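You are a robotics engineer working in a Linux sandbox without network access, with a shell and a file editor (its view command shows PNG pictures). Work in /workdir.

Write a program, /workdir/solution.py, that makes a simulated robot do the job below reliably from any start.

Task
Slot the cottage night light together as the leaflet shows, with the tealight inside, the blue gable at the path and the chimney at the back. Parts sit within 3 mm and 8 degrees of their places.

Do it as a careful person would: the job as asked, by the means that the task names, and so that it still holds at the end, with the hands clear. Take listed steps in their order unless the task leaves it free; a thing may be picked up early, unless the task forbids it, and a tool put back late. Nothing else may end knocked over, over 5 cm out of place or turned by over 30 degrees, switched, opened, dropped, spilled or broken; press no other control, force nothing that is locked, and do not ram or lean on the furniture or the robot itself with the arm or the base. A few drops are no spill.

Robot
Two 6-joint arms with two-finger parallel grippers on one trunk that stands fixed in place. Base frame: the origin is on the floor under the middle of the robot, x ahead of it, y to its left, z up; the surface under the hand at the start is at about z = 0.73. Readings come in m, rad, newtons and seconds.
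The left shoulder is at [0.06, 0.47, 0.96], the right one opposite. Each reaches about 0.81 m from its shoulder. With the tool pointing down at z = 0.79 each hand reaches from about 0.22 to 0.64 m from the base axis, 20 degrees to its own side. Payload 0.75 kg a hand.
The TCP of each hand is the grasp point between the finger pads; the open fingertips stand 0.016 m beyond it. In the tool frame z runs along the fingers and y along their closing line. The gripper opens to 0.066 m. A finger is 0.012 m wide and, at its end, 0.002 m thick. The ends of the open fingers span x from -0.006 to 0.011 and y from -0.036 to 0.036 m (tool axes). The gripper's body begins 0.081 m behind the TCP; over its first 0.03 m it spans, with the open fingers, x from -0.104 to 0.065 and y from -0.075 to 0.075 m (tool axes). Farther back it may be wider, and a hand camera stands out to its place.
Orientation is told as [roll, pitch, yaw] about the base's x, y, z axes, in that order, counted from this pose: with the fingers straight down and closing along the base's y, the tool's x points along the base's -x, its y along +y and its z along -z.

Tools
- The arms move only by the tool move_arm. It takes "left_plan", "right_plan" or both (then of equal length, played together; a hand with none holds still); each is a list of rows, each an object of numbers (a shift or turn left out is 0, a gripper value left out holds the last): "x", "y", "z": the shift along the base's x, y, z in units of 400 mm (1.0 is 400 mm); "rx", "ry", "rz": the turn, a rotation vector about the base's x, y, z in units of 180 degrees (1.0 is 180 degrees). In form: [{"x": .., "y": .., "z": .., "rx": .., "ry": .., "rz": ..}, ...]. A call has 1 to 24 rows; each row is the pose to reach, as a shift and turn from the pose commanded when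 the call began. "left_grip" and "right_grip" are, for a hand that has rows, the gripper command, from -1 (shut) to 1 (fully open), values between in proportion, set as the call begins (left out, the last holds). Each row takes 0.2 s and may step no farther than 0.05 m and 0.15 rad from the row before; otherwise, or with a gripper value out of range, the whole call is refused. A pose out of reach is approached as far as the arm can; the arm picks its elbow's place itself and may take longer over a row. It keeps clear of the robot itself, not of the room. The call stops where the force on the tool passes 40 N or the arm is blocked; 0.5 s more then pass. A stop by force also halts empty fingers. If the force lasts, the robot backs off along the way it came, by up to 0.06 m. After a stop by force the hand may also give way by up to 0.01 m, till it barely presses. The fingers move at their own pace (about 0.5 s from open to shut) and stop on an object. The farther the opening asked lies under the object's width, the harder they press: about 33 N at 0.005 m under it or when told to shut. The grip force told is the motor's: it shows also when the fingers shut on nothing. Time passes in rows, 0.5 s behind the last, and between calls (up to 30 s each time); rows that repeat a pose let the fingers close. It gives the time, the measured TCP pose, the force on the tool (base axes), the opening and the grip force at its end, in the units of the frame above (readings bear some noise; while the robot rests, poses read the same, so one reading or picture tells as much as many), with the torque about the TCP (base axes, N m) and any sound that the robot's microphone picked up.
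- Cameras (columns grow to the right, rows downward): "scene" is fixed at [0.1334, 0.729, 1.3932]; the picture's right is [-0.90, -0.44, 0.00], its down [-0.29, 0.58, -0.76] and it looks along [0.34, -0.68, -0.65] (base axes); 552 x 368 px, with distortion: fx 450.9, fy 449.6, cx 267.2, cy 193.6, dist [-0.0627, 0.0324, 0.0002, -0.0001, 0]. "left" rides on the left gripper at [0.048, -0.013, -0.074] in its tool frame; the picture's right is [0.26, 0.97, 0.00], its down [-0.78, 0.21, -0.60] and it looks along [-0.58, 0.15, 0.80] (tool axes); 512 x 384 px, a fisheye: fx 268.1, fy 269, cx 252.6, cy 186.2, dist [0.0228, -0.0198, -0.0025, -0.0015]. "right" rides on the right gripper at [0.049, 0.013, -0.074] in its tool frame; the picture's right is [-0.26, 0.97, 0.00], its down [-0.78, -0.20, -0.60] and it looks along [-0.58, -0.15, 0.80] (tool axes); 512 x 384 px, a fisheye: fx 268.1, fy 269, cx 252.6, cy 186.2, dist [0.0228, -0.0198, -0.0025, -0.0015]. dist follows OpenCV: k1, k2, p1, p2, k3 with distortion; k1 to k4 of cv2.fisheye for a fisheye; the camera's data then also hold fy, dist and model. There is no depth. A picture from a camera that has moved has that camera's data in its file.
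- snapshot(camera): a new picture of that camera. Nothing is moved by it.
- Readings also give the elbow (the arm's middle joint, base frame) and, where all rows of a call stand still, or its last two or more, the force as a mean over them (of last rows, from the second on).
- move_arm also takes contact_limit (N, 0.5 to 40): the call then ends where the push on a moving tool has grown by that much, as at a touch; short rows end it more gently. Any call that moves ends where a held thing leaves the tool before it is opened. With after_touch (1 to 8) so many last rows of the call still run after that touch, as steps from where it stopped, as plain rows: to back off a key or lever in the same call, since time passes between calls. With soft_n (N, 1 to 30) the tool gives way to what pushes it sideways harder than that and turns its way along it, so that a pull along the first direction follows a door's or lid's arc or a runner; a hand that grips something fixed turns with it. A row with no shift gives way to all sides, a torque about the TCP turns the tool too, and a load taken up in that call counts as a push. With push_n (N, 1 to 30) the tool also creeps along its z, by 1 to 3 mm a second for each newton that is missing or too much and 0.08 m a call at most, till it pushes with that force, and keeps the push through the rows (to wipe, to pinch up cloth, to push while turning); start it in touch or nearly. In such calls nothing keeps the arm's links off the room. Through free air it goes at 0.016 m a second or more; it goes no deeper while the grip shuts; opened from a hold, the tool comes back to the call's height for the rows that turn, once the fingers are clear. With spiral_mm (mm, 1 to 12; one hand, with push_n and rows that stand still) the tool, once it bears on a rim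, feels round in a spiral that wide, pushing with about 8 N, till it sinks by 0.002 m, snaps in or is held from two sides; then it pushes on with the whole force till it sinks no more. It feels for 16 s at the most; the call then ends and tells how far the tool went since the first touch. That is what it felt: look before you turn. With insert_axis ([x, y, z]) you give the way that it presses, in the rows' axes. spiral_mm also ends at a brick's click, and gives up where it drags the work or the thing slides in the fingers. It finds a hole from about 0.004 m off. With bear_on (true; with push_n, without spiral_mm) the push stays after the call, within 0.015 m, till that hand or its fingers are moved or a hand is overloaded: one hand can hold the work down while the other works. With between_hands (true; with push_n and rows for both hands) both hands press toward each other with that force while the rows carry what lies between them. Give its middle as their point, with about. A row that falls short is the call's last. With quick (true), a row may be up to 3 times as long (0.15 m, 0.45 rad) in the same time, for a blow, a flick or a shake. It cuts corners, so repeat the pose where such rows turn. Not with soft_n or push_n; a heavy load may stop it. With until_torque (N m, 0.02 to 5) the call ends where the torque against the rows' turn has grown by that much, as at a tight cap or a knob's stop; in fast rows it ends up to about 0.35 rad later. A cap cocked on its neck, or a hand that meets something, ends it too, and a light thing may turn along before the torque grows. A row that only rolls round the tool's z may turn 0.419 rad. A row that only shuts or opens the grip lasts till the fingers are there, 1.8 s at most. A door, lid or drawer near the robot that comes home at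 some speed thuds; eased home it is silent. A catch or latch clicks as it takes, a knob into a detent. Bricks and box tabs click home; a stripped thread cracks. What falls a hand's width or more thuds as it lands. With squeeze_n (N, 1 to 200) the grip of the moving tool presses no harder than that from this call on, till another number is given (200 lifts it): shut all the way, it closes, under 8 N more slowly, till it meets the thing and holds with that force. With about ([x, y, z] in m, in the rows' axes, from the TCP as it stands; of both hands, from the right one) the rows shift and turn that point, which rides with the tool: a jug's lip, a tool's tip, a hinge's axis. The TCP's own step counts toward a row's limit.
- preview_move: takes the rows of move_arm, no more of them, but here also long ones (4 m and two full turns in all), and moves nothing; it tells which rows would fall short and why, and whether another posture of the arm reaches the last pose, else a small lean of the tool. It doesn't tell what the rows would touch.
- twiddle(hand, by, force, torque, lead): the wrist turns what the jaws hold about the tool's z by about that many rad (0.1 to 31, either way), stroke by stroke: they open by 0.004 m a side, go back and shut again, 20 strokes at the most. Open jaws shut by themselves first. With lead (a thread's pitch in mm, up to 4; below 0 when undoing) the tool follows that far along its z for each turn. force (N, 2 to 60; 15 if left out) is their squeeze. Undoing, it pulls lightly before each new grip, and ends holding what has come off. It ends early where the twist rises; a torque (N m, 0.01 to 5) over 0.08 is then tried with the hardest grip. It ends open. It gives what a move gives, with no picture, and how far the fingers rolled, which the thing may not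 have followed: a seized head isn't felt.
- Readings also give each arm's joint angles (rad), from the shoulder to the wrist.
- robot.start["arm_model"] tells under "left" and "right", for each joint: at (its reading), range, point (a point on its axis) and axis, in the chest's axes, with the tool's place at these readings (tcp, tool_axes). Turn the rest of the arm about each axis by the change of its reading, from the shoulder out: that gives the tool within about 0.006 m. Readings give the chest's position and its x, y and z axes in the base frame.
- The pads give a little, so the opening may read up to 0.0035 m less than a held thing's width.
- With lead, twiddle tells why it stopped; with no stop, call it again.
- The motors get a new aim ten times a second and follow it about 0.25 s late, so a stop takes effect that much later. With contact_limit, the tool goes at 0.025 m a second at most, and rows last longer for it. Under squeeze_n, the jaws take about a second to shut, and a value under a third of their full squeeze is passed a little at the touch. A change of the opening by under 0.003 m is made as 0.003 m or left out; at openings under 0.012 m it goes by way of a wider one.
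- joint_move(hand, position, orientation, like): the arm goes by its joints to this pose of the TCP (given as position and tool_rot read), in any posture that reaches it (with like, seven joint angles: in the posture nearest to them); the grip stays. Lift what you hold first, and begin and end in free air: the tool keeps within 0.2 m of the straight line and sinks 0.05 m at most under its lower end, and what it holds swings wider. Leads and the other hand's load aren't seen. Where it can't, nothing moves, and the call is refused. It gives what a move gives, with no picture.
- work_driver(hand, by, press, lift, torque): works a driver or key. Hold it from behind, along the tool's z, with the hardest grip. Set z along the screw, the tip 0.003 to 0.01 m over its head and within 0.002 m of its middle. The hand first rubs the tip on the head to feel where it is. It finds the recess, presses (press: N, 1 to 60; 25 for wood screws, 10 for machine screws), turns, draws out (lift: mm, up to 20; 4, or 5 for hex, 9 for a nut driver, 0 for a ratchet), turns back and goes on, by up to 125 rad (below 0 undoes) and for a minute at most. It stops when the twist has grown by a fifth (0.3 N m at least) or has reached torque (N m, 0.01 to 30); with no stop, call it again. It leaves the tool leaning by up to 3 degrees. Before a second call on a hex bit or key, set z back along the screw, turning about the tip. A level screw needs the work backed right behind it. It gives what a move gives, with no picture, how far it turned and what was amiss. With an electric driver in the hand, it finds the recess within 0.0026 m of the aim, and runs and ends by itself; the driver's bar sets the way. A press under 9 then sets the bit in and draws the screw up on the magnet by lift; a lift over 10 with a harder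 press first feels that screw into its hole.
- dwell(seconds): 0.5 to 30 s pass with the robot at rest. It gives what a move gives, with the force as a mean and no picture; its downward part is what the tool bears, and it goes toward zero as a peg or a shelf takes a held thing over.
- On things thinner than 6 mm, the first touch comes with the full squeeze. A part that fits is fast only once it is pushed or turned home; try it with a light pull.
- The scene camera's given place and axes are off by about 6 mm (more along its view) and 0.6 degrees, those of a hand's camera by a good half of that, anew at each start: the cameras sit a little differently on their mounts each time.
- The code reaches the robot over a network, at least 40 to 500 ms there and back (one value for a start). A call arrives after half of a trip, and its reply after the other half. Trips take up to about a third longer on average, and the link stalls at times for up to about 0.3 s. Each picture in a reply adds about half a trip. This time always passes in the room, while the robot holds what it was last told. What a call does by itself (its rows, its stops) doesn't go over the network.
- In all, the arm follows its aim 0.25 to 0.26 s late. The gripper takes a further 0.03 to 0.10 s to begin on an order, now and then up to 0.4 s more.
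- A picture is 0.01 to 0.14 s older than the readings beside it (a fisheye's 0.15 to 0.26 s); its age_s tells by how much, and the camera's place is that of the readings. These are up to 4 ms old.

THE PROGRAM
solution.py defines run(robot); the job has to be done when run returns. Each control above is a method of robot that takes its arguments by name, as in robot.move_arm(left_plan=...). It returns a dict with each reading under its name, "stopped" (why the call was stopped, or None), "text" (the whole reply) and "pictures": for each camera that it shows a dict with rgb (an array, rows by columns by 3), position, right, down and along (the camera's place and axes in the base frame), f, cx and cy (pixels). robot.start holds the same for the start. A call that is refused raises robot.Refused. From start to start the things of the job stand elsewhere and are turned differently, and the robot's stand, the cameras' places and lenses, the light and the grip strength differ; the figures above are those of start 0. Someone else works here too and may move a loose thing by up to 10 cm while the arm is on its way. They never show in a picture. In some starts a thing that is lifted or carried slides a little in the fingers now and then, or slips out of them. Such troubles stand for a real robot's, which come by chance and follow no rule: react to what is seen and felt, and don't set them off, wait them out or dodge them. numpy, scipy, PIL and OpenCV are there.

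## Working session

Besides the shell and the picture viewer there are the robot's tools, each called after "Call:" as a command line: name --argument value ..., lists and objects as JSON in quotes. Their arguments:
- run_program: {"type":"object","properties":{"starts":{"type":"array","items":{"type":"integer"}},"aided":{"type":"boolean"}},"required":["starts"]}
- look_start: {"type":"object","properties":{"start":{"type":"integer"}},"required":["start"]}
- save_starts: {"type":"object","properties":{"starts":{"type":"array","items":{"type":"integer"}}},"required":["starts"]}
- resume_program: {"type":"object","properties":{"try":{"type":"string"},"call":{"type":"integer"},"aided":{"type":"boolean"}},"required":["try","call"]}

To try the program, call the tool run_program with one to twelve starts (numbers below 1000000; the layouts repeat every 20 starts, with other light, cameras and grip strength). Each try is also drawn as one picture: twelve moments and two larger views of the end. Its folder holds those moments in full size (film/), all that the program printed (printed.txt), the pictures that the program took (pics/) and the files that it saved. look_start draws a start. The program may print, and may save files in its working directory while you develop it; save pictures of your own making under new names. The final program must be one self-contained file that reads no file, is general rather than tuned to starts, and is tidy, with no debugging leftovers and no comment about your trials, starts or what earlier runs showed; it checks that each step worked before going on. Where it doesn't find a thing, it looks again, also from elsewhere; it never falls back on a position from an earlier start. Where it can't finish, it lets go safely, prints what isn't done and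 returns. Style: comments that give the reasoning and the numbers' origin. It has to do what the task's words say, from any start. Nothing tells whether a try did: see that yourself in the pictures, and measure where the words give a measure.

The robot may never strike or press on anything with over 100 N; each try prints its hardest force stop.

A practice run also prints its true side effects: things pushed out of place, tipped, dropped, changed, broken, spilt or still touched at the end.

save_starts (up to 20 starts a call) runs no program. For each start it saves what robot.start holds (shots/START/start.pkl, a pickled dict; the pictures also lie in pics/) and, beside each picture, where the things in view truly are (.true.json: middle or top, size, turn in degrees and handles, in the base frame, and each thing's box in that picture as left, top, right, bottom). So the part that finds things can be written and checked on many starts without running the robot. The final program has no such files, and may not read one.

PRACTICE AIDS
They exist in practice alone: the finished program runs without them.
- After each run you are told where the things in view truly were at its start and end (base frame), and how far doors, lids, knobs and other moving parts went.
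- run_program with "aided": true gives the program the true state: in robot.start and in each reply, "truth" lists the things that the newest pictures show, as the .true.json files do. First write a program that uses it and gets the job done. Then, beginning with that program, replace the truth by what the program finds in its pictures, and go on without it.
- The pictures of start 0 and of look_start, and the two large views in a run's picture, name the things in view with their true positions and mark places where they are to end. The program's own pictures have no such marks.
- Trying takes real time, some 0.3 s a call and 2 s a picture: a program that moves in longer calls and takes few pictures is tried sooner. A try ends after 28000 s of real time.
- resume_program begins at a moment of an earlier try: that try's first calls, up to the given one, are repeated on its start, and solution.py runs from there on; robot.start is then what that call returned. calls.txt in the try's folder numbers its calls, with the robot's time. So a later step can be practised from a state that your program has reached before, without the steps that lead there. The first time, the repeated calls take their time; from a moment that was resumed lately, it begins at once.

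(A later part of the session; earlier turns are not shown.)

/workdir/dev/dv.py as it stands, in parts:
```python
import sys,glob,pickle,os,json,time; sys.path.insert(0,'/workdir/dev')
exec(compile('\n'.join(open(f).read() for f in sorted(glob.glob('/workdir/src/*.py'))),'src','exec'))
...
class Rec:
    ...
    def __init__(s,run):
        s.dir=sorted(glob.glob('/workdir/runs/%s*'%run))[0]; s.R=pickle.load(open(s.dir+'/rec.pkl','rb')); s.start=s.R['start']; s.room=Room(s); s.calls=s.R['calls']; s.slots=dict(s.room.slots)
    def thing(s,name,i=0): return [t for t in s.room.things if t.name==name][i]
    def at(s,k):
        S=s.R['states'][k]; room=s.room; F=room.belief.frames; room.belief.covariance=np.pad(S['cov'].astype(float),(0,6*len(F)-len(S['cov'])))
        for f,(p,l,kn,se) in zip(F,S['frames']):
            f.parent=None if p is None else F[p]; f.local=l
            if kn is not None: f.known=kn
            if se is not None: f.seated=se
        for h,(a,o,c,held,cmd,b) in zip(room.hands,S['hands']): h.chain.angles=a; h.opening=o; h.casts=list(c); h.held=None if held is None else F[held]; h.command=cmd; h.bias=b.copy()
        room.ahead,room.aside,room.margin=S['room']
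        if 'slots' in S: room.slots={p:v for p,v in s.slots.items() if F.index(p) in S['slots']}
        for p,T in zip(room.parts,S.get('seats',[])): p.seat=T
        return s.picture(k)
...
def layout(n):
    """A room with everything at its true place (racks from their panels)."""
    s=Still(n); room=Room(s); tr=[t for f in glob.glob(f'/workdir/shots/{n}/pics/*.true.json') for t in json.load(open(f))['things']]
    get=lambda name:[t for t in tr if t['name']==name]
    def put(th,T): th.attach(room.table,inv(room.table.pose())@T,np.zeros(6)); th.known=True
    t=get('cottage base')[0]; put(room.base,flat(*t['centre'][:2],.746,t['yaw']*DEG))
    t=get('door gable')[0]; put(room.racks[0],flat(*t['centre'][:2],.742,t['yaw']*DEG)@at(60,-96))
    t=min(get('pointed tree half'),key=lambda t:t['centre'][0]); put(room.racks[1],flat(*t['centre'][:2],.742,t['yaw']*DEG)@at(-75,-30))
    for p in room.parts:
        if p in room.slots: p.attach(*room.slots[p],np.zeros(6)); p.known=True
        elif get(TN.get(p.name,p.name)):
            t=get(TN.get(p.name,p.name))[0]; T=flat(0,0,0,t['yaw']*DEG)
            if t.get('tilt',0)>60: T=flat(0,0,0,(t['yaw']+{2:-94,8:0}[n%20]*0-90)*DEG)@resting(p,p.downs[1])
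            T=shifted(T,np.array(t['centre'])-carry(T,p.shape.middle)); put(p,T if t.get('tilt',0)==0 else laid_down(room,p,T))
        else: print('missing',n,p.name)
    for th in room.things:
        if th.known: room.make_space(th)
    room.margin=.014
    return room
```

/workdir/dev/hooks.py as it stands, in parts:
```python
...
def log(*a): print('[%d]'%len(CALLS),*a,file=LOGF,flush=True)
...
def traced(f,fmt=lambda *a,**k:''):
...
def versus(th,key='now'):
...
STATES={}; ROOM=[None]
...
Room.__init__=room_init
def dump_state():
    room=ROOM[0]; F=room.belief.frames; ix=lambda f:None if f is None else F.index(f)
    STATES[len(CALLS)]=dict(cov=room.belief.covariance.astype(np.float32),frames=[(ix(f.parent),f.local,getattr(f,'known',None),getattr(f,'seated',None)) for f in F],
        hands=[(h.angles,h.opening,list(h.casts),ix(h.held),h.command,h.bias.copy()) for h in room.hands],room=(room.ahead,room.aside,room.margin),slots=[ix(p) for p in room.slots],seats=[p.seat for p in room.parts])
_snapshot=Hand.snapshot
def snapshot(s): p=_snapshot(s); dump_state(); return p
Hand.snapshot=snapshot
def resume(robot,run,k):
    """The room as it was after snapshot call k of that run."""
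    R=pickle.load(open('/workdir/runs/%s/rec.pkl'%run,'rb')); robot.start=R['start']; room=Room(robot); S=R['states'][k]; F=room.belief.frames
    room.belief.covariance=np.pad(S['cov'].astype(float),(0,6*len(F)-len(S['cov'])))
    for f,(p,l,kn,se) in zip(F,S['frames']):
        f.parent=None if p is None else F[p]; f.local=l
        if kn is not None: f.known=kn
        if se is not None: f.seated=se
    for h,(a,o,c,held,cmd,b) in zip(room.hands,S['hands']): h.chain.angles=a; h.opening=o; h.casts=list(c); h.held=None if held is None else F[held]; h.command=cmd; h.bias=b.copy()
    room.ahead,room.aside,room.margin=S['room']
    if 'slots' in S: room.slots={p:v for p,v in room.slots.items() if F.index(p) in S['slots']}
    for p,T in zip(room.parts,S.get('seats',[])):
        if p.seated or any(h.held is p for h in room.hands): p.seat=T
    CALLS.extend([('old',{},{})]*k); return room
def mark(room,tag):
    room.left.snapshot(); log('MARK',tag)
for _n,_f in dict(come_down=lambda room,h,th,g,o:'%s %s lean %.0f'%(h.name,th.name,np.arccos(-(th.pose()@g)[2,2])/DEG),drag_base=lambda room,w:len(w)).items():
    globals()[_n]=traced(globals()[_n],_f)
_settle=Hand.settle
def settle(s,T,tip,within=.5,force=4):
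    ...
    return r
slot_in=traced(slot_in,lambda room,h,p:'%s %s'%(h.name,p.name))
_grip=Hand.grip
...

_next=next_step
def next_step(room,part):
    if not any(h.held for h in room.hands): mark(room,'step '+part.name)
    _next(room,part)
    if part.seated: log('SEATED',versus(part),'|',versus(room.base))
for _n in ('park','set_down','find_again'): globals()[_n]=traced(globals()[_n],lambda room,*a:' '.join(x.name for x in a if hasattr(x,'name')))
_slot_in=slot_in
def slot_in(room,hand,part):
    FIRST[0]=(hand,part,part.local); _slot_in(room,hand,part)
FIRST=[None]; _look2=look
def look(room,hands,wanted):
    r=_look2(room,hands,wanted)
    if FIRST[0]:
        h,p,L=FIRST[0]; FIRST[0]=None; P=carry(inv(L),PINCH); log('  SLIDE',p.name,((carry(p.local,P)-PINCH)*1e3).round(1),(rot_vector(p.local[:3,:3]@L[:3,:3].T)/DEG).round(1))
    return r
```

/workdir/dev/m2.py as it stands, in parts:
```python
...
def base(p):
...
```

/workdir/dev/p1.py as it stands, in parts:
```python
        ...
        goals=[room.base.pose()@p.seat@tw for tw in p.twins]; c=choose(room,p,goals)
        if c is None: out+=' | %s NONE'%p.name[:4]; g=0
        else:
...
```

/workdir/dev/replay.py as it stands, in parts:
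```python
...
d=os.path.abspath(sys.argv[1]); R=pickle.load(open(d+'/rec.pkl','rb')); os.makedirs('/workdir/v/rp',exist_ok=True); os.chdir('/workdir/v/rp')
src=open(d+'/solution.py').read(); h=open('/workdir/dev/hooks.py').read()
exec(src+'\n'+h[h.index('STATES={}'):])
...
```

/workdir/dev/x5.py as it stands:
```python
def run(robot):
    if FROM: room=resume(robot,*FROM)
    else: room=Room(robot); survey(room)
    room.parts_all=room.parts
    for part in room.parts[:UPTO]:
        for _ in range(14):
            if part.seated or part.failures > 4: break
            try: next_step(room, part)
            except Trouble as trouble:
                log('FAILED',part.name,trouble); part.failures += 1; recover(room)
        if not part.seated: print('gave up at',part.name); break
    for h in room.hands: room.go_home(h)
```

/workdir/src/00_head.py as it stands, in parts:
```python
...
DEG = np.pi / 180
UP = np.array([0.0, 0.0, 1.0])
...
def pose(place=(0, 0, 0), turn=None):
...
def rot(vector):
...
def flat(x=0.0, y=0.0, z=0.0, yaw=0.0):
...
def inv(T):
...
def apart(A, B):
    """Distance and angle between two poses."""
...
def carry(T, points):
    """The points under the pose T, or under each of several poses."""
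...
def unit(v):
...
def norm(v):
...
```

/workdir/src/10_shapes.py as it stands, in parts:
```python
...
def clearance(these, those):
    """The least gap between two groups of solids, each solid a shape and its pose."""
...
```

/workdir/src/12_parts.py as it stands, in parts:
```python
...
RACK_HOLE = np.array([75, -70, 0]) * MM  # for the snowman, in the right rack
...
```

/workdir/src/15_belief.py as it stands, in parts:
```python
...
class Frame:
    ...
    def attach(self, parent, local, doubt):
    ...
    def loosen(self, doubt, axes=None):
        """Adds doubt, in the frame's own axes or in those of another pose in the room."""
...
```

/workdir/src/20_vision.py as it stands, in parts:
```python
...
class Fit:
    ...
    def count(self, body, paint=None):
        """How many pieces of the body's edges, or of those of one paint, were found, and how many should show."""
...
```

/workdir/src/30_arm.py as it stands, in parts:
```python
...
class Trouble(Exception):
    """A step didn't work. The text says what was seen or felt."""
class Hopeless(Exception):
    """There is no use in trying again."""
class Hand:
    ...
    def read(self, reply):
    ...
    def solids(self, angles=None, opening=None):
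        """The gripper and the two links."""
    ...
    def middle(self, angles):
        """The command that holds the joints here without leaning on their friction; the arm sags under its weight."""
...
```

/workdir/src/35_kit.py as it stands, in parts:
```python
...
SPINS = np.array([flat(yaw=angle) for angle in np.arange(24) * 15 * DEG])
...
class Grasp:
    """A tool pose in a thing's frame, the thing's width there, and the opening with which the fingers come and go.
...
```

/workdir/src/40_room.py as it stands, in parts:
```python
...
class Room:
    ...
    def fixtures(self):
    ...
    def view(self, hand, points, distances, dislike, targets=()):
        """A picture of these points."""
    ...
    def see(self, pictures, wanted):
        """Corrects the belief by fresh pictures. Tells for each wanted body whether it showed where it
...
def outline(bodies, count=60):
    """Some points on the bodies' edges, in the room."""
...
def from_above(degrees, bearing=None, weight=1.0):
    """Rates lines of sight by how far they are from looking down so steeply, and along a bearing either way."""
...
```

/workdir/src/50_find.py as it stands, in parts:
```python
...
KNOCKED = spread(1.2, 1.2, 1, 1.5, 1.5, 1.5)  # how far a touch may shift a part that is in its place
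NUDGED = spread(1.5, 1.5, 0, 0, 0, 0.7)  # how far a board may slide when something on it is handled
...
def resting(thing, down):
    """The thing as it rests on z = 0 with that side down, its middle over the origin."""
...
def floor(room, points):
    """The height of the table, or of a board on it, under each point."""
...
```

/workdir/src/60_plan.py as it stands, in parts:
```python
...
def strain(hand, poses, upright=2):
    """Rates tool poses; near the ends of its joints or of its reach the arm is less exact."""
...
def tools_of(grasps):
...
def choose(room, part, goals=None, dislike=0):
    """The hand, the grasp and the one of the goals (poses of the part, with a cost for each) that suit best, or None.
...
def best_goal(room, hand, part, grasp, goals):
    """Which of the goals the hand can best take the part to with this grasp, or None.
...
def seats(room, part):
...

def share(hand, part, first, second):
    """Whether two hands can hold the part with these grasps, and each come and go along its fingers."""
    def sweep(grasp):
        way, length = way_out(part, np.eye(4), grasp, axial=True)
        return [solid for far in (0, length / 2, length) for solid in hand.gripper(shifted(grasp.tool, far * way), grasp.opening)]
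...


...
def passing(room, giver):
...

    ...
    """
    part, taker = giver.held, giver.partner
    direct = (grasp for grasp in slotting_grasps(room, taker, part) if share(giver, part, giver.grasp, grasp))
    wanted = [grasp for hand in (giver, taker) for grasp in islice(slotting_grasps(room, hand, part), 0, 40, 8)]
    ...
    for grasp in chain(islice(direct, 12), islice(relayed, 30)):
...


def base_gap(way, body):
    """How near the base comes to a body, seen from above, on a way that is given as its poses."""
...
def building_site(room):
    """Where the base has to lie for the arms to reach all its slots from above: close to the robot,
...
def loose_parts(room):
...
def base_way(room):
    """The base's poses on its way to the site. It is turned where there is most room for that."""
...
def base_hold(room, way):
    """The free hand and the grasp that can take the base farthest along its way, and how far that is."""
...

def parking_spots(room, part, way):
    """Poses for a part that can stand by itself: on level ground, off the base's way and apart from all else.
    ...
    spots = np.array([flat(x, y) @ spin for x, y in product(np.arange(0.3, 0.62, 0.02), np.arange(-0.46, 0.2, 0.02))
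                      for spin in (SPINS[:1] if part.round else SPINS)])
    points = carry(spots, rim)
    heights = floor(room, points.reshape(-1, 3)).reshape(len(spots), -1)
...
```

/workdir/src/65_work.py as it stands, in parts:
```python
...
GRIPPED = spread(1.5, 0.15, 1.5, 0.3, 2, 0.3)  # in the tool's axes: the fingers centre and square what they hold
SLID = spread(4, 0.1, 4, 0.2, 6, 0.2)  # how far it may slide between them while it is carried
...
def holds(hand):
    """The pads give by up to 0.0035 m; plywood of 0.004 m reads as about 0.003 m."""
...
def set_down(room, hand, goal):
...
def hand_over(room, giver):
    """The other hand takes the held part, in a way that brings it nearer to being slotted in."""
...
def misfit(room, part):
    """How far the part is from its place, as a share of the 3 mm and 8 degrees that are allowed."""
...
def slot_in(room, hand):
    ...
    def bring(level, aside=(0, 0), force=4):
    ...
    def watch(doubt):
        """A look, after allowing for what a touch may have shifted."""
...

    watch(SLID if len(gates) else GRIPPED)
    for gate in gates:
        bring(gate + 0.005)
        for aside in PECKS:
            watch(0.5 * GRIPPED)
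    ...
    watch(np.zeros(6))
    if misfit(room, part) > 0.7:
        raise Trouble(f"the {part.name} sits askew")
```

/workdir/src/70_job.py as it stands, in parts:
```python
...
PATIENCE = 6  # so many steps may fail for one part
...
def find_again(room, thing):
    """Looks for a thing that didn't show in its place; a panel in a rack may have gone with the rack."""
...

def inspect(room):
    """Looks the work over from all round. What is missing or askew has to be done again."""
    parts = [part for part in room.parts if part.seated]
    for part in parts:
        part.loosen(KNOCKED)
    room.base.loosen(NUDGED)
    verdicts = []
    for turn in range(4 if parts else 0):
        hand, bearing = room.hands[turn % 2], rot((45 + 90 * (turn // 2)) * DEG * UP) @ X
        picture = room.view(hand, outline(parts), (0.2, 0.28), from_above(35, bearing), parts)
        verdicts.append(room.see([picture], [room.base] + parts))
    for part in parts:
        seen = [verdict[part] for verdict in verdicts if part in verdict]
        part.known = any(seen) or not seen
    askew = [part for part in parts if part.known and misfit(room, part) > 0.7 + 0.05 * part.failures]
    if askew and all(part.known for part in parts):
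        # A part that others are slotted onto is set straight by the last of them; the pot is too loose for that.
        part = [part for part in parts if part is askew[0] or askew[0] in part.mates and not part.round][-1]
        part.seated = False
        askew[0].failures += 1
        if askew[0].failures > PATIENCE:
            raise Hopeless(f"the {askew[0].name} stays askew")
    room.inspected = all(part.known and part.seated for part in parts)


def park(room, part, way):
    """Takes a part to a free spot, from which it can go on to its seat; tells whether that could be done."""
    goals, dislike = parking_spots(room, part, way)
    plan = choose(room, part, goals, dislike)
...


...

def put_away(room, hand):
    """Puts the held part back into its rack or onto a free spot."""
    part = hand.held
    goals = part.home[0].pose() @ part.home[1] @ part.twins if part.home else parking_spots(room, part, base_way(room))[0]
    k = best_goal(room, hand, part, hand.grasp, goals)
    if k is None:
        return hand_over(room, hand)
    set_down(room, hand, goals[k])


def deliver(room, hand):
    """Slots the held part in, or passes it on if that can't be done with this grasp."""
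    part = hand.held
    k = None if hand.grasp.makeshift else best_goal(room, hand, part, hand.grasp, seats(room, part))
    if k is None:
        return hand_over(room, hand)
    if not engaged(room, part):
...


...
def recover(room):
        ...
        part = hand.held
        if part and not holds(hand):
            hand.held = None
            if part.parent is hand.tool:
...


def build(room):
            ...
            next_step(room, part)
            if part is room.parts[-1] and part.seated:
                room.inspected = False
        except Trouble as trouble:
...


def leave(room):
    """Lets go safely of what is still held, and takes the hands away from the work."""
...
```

```bash
cd /workdir; python - <<'E'
def sub(f,a,b):
    s=open('/workdir/'+f).read(); assert s.count(a)>=1,(f,a); open('/workdir/'+f,'w').write(s.replace(a,b))
def cut(f,a,b,new):
    s=open('/workdir/'+f).read(); i=s.index(a); j=s.index(b,i) if b else len(s); open('/workdir/'+f,'w').write(s[:i]+new+s[j:])
sub('src/60_plan.py','share(hand, part, first','both_fit(hand, part, first'); sub('src/60_plan.py','share(giver','both_fit(giver')
cut('src/60_plan.py','def parking_spots',None,'''def free_spots(room, part, down, way):
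    """Poses in which the part rests with that side down: on level ground, and off the base's way."""
    rest = resting(part, down)
    rim = carry(rest, part.shape.corners) * (1, 1, 0)
    rim = rim[ConvexHull(rim[:, :2]).vertices]
    rim = np.vstack([rim + 0.008 * unit(rim), 0.5 * rim])
    spots = np.array([flat(x, y) @ spin for x, y in product(np.arange(0.3, 0.62, 0.02), np.arange(-0.46, 0.47, 0.02))
                      for spin in (SPINS[:1] if part.round else SPINS)])
    points = carry(spots, rim)
    heights = floor(room, points.reshape(-1, 3)).reshape(len(spots), -1)
    free = (np.ptp(heights, axis=1) == 0) & (points[..., 0].min(1) > 0.28)  # the table's edge may be at 0.265
    free &= norm(carry(room.racks[1].pose(), RACK_HOLE)[:2] - spots[:, :2, 3]) > norm(rim).max() + 0.004
    for T in way:
        free &= (np.abs(carry(inv(T), points)[..., :2]) > (0.14, 0.1)).any(-1).all(-1)
    spots[:, 2, 3] = heights[:, 0]
    return spots[free] @ rest


def roomiest(room, part, spots, costs, count):
    """The best of these spots and their costs, with more for little room around them."""
    order = np.argsort(costs)[:min(600, np.isfinite(costs).sum())]
    others = room.solids([part] + room.racks) + room.fixtures()
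    gaps = np.array([clearance([(part.shape, T)], others) for T in spots[order]]).clip(1e-6)
    costs = costs[order] + np.where(gaps > 0.015, 0.03 / gaps, np.inf)
    best = np.argsort(costs)[:min(count, np.isfinite(costs).sum())]
    return spots[order[best]], costs[best]


def parking_spots(room, part, way):
    """Upright poses near the part from which it can go on to its seat, and a cost for each."""
    spots, goals = free_spots(room, part, -UP, way), building_site(room) @ part.seat @ part.twins
    tools = tools_of([grasp for grasp in part.grasps if grasp.tool[2, 2] < -0.5 and not grasp.makeshift])
    onward = np.min([(strain(hand, spots[:, None] @ tools) + strain(hand, goals[:, None] @ tools).min(0)).min(1)
                     for hand in room.hands], axis=0)
    spots, costs = roomiest(room, part, spots, onward + 3 * norm(spots[:, :3, 3] - part.middle()), 12 if part.round else 200)
    return (spots[:, None] @ part.twins).reshape(-1, 4, 4), np.repeat(costs, len(part.twins))
''')
cut('src/70_job.py','def inspect','def park','''def inspect(room):
    """Looks the work over from all round. What is missing or askew has to be done again."""
    parts = [part for part in room.parts[1:] if part.seated]  # the tealight is out of sight, in its recess
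    verdicts = []
    for part in parts:
        part.loosen(KNOCKED)
    room.base.loosen(NUDGED)
    for turn in range(4 if parts else 0):
        hand, bearing = room.hands[turn % 2], rot((45 + 90 * (turn // 2)) * DEG * UP) @ X
        picture = room.view(hand, outline(parts), (0.2, 0.28), from_above(35, bearing), parts)
        verdicts.append(room.see([picture], [room.base] + parts))
    shown = [part for part in parts if any(verdict.get(part) for verdict in verdicts)]
    for part in parts:
        if part not in shown and any(part in verdict for verdict in verdicts) and not any(part in other.mates for other in shown):
            find_again(room, part)
    room.inspected = True
    askew = next((part for part in parts if part.seated and misfit(room, part) > 0.7 + 0.05 * part.failures), None)
    if askew:
        # A part that others are slotted onto is set straight by the last of them; the pot is too loose for that.
        part = [part for part in parts if part is askew or askew in part.mates and not part.round][-1]
        print(f"the {askew.name} sits askew")
        part.seated = False
        askew.failures += 1
        if askew.failures > PATIENCE:
            raise Hopeless(f"the {askew.name} stays askew")


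''')
cut('src/70_job.py','def put_away','def deliver','''def put_away(room, hand):
    """Puts the held part back into its rack or, if it has none or is held in a makeshift way, onto a free spot."""
    part, grasp = hand.held, hand.grasp
    if part.home and not grasp.makeshift:
        goals = part.home[0].pose() @ part.home[1] @ part.twins
    else:
        down = part.downs[np.argmax(part.downs @ grasp.tool[:3, 2])]
        spots = (free_spots(room, part, down, base_way(room))[:, None] @ (SPINS[::3] if part.round else SPINS[:1])).reshape(-1, 4, 4)
        goals, _ = roomiest(room, part, spots, strain(hand, spots @ grasp.tool), 24)
    k = best_goal(room, hand, part, grasp, goals)
    if k is None:
        return hand_over(room, hand)
    set_down(room, hand, goals[k])


''')
sub('src/70_job.py','''        if part and not holds(hand):
            hand.held = None''','''        if part and not (holds(hand) and part.parent is hand.tool):
            hand.held = None''')
sub('src/70_job.py','''            if part is room.parts[-1] and part.seated:
''','''            if part and all(other.seated for other in room.parts):
''')
sub('src/65_work.py','''    watch(SLID if len(gates) else GRIPPED)
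''','''    watch(SLID if len(gates) else GRIPPED)
    if not len(gates):
        bring(0)
''')
sub('src/65_work.py','''    if misfit(room, part) > 0.7:
        raise Trouble(f"the {part.name} sits askew")
''','''    room.inspected &= misfit(room, part) < 0.7
''')
# put_away: round parts turn about the vertical through their spot
sub('src/70_job.py','''        spots = (free_spots(room, part, down, base_way(room))[:, None] @ (SPINS[::3] if part.round else SPINS[:1])).reshape(-1, 4, 4)
''','''        spots = free_spots(room, part, down, base_way(room), SPINS)
''')
sub('src/60_plan.py','def free_spots(room, part, down, way):','def free_spots(room, part, down, way, spins):')
sub('src/60_plan.py','''
                      for spin in (SPINS[:1] if part.round else SPINS)])''','''
                      for spin in spins])''')
sub('src/60_plan.py','''    spots, goals = free_spots(room, part, -UP, way), building_site(room) @ part.seat @ part.twins
''','''    spots = free_spots(room, part, -UP, way, SPINS[:1] if part.round else SPINS)
    goals = building_site(room) @ part.seat @ part.twins
''')
# ---- dev
cut('dev/hooks.py','def dump_state','_snapshot=','''def dump_state():
    room=ROOM[0]; F=room.belief.frames; ix=lambda f:None if f is None else F.index(f)
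    STATES[len(CALLS)]=dict(cov=room.belief.covariance.astype(np.float32),frames=[(ix(f.parent),f.local,getattr(f,'known',None),getattr(f,'seated',None)) for f in F],
        hands=[(h.angles,h.opening,list(h.casts),ix(h.held),h.command,h.bias.copy()) for h in room.hands],room=(room.ahead,room.aside,room.margin),slots=[ix(p) for p in room.parts if p.racked],seats=[p.seat for p in room.parts],
        grasps=[h.grasp and vars(h.grasp) for h in room.hands],flags=(room.surveyed,room.inspected))
''')
sub('dev/hooks.py',"    if 'slots' in S: room.slots={p:v for p,v in room.slots.items() if F.index(p) in S['slots']}\n","""    for p in room.parts: p.racked=F.index(p) in S['slots']
    room.surveyed,room.inspected=S.get('flags',(True,True))
    for h,g in zip(room.hands,S.get('grasps',[])): h.grasp=g and Grasp(**g)
""")
cut('dev/hooks.py','for _n,_f in dict(come_down','_settle=','''for _n,_f in dict(come_down=lambda room,h,th,g:'%s %s lean %.0f%s'%(h.name,th.name,np.arccos(-(th.pose()@g.tool)[2,2])/DEG,' makeshift w%.0f'%(g.width*1e3) if g.makeshift else ''),drag_base=lambda room,w:len(w)).items():
    globals()[_n]=traced(globals()[_n],_f)
''')
sub('dev/hooks.py',"slot_in=traced(slot_in,lambda room,h,p:'%s %s'%(h.name,p.name))","slot_in=traced(slot_in,lambda room,h:'%s %s'%(h.name,h.held.name))")
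cut('dev/hooks.py','_next=next_step','FIRST=[None]','''_next=next_step
def next_step(room,part):
    if room.surveyed and not any(h.held for h in room.hands): mark(room,'step '+(part.name if part else 'end'))
    try: _next(room,part)
    except Trouble as e: log('FAILED',part and part.name,e); raise
    if part and part.seated:
        log('SEATED',versus(part),'|',versus(room.base),'misfit %.2f'%misfit(room,part))
        if room.parts.index(part)+1>=UPTO and UPTO<14: raise Hopeless('UPTO')
for _n in ('park','set_down','find_again','hand_over','put_away','still_there','passing','leave'): globals()[_n]=traced(globals()[_n],lambda room,*a:' '.join(x.name for x in a if hasattr(x,'name')))
_inspect=inspect
def inspect(room):
    log('> inspect'); _inspect(room); log('INSPECTED',' '.join('%s%.1f'%(p.name[:3],3*misfit(room,p)) for p in room.parts if p.seated))
_slot_in=slot_in
def slot_in(room,hand):
    FIRST[0]=(hand,hand.held,hand.held.local); _slot_in(room,hand)
''')
open('dev/x5.py','w').write('''_whole=run
def run(robot):
    if not FROM: return _whole(robot)
    room=resume(robot,*FROM)
    try: build(room); print('done')
    except Hopeless as e: print(e)
    leave(room)
''')
sub('dev/dv.py',"; s.slots=dict(s.room.slots)","")
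sub('dev/dv.py',"        if 'slots' in S: room.slots={p:v for p,v in s.slots.items() if F.index(p) in S['slots']}\n","""        for p in room.parts: p.racked=F.index(p) in S['slots']
        for h,g in zip(room.hands,S.get('grasps',[])): h.grasp=g and Grasp(**g)
""")
sub('dev/dv.py',"if p in room.slots: p.attach(*room.slots[p],np.zeros(6))","if p.racked: p.attach(*p.home,np.zeros(6))")
E
cat > dev/p5.py <<'E'
"""plan-only run through a layout"""
from dv import *
for n in eval(sys.argv[1]):
    room=layout(n); out='%d'%n; t=time.time()
    def put(p,T): p.attach(room.table,inv(room.table.pose())@T,np.zeros(6))
    def dry_park(p,way):
        goals,d=parking_spots(room,p,way); c=choose(room,p,goals,d)
        if c: put(p,goals[c[2]]); return ' PARK %s %s(%d,%d)'%(p.name[:4],c[0].name[0],*goals[c[2]][:2,3]*1e3)
        return ' NOPARK '+p.name
    for _ in range(8):
        d,a=apart(room.base.pose(),building_site(room))
        if d<.012 and a<5*DEG: break
        way=base_way(room); ps=[p for p in loose_parts(room) if base_gap(way,p).min()<.02]
        if ps: out+=dry_park(ps[0],way); continue
        h,g,c=base_hold(room,way); out+=' drag %s%.0f'%(h.name[0],g.width*1e3); put(room.base,way[c-1])
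    for p in room.parts:
        if not p.known: continue
        c=choose(room,p,seats(room,p))
        if c is None and not p.home: out+=dry_park(p,room.base.pose()[None]); c=choose(room,p,seats(room,p))
        if c is None: out+=' | %s NONE'%p.name[:4]; g=0
        else:
            h,G,g=c; k=best_goal(room,h,p,G,seats(room,p)); B=seats(room,p)[g]@G.tool
            out+=' %s%s%.0f'%(p.name[:2],h.name[0].upper(),np.arccos(-B[2,2])/DEG)+('!!' if k is None else '')
        p.attach(room.base,p.seat@p.twins[g],np.zeros(6)); p.seated=True; p.racked=False
    print(out,'%.0fs'%(time.time()-t),flush=True)
E
export OMP_NUM_THREADS=1 OPENBLAS_NUM_THREADS=1; (python dev/p5.py "range(0,20,2)" > v/a.txt 2>&1 &  python dev/p5.py "range(1,20,2)" > v/b.txt 2>&1; wait); cat v/a.txt v/b.txt | sort -n
```

```text
0 drag r13 teR20 blL0 wiL0 siL0 siL0 roR16 chR30 taL0 taL0 poR20 poR32 snR10 feL16 feL0 7s
1 drag r13 teR20 blL0 wiL0 siL0 siL0 PARK roof r(500,-219) roR16 chR30 taL0 taL0 poR20 poR32 snR10 feL12 feL4 8s
2 drag r13 teR20 blL0 wiL4 siL0 siL0 PARK roof r(480,-259) roR16 chR40 taL0 taL0 poR20 poR32 snR10 feL12 feL4 7s
3 drag r13 teR20 blL0 wiL0 siL0 siL0 roR16 chR30 taL0 taL0 poR20 poR32 snR10 feL16 feL4 7s
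4 drag l39 teR20 blL0 wiL0 siL0 siL0 roR16 chR30 taL0 taL0 poR20 poR32 snR20 feL12 feL4 6s
5 drag l39 teR20 blL0 wiL0 siL0 siL0 roR16 chR30 taL0 taL0 poR20 poR32 snR10 feL16 feL4 7s
6 drag r13 teR20 blL0 wiL0 siL0 siL0 roR16 chR40 taL0 taL0 poR20 poR32 snR10 feL12 feL4 6s
7 drag l39 teR20 blL0 wiL0 siL0 siL0 roR16 chR30 taL0 taL0 poR20 poR32 snR20 feL12 feL8 6s
8 PARK teal r(360,-239) PARK chim r(360,-319) drag l13 teR20 blL0 wiL4 siL0 siL0 roR16 chR30 taL0 taL0 poR20 poR32 PARK snow r(600,-440) snR10 feL12 feL4 12s
9 PARK teal r(320,-159) drag l39 teR20 blL0 wiL0 siL0 siL0 roR16 chR30 taL0 taL0 poR20 poR32 snR10 feL12 feL12 9s
10 drag l39 teR20 blL0 wiL0 siL0 siL0 roR16 chR30 taL0 taL0 poR20 poR32 snR10 feL12 feL4 7s
11 PARK teal r(360,-119) drag l39 teR20 blL0 wiL0 siL0 siL0 roR16 chR30 taL0 taL0 poR20 poR32 snR20 feL12 feL8 8s
12 PARK teal r(320,-159) drag l13 teR20 blL0 wiL0 siL0 siL0 roR16 chR30 taL0 taL0 poR20 poR32 snR10 feL16 feL8 9s
13 PARK snow r(300,-159) drag l39 teR20 blL0 wiL0 siL0 siL0 roR16 chR30 taL0 taL0 poR20 poR32 snR10 feL12 feL4 8s
14 drag l13 teR20 blL0 wiL0 siL0 siL0 roR16 chL20 taL0 taL0 poR20 poR32 snR0 feL12 feL8 7s
15 PARK teal r(380,-299) PARK roof r(500,-239) drag r13 teR20 blL0 wiL0 siL0 siL0 roR16 chR30 taL0 taL0 poR20 poR32 snR0 feL16 feL0 9s
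16 PARK teal r(380,-159) drag l13 teR20 blL0 wiL0 siL0 siL0 roR16 chR30 taL0 taL0 poR20 poR32 snR0 feL12 feL4 8s
17 drag l39 teR20 blL0 wiL0 siL0 siL0 roR16 chR30 taL0 taL0 poR20 poR32 snR10 feL16 feL4 7s
18 drag l13 teR20 blL0 wiL0 siL0 siL0 roR16 chR30 taL0 taL0 poR20 poR32 snR10 feL12 feL4 6s
19 drag l39 teR20 blL0 wiL0 siL0 siL0 PARK roof r(480,-179) roR16 chR30 taL0 taL0 poR20 poR32 snR10 feL12 feL8 8s
```

```bash
cd /workdir; ls; ls src dev; wc -l src/*
```

```text
build.py
dev
old
pics
runs
shots
solution.py
src
start0
v
dev:
c1.py
c2.py
c3.py
c4.py
c5.py
cfg.py
d1.py
d2.py
d3.py
d4.py
dv.py
f1.py
f2.py
f3.py
f4.py
f5.py
geo.py
hooks.py
j1.py
jsim.py
kin.py
l1.py
lg.sh
m1.py
m2.py
m3.py
m4.py
m5.py
m6.py
mont.py
p1.py
p2.py
p3.py
p4.py
p5.py
rc.py
replay.py
s1.py
s2.py
s3.py
s4.py
s5.py
t1.py
x1.py
x2.py
x3.py
x4.py
x5.py
x6.py
x7.py
x_base.py

src:
00_head.py
10_shapes.py
12_parts.py
15_belief.py
20_vision.py
30_arm.py
35_kit.py
40_room.py
50_find.py
60_plan.py
65_work.py
70_job.py
   110 src/00_head.py
   206 src/10_shapes.py
   124 src/12_parts.py
    88 src/15_belief.py
   238 src/20_vision.py
   316 src/30_arm.py
   122 src/35_kit.py
   223 src/40_room.py
   265 src/50_find.py
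   257 src/60_plan.py
   244 src/65_work.py
   222 src/70_job.py
  2415 total
```

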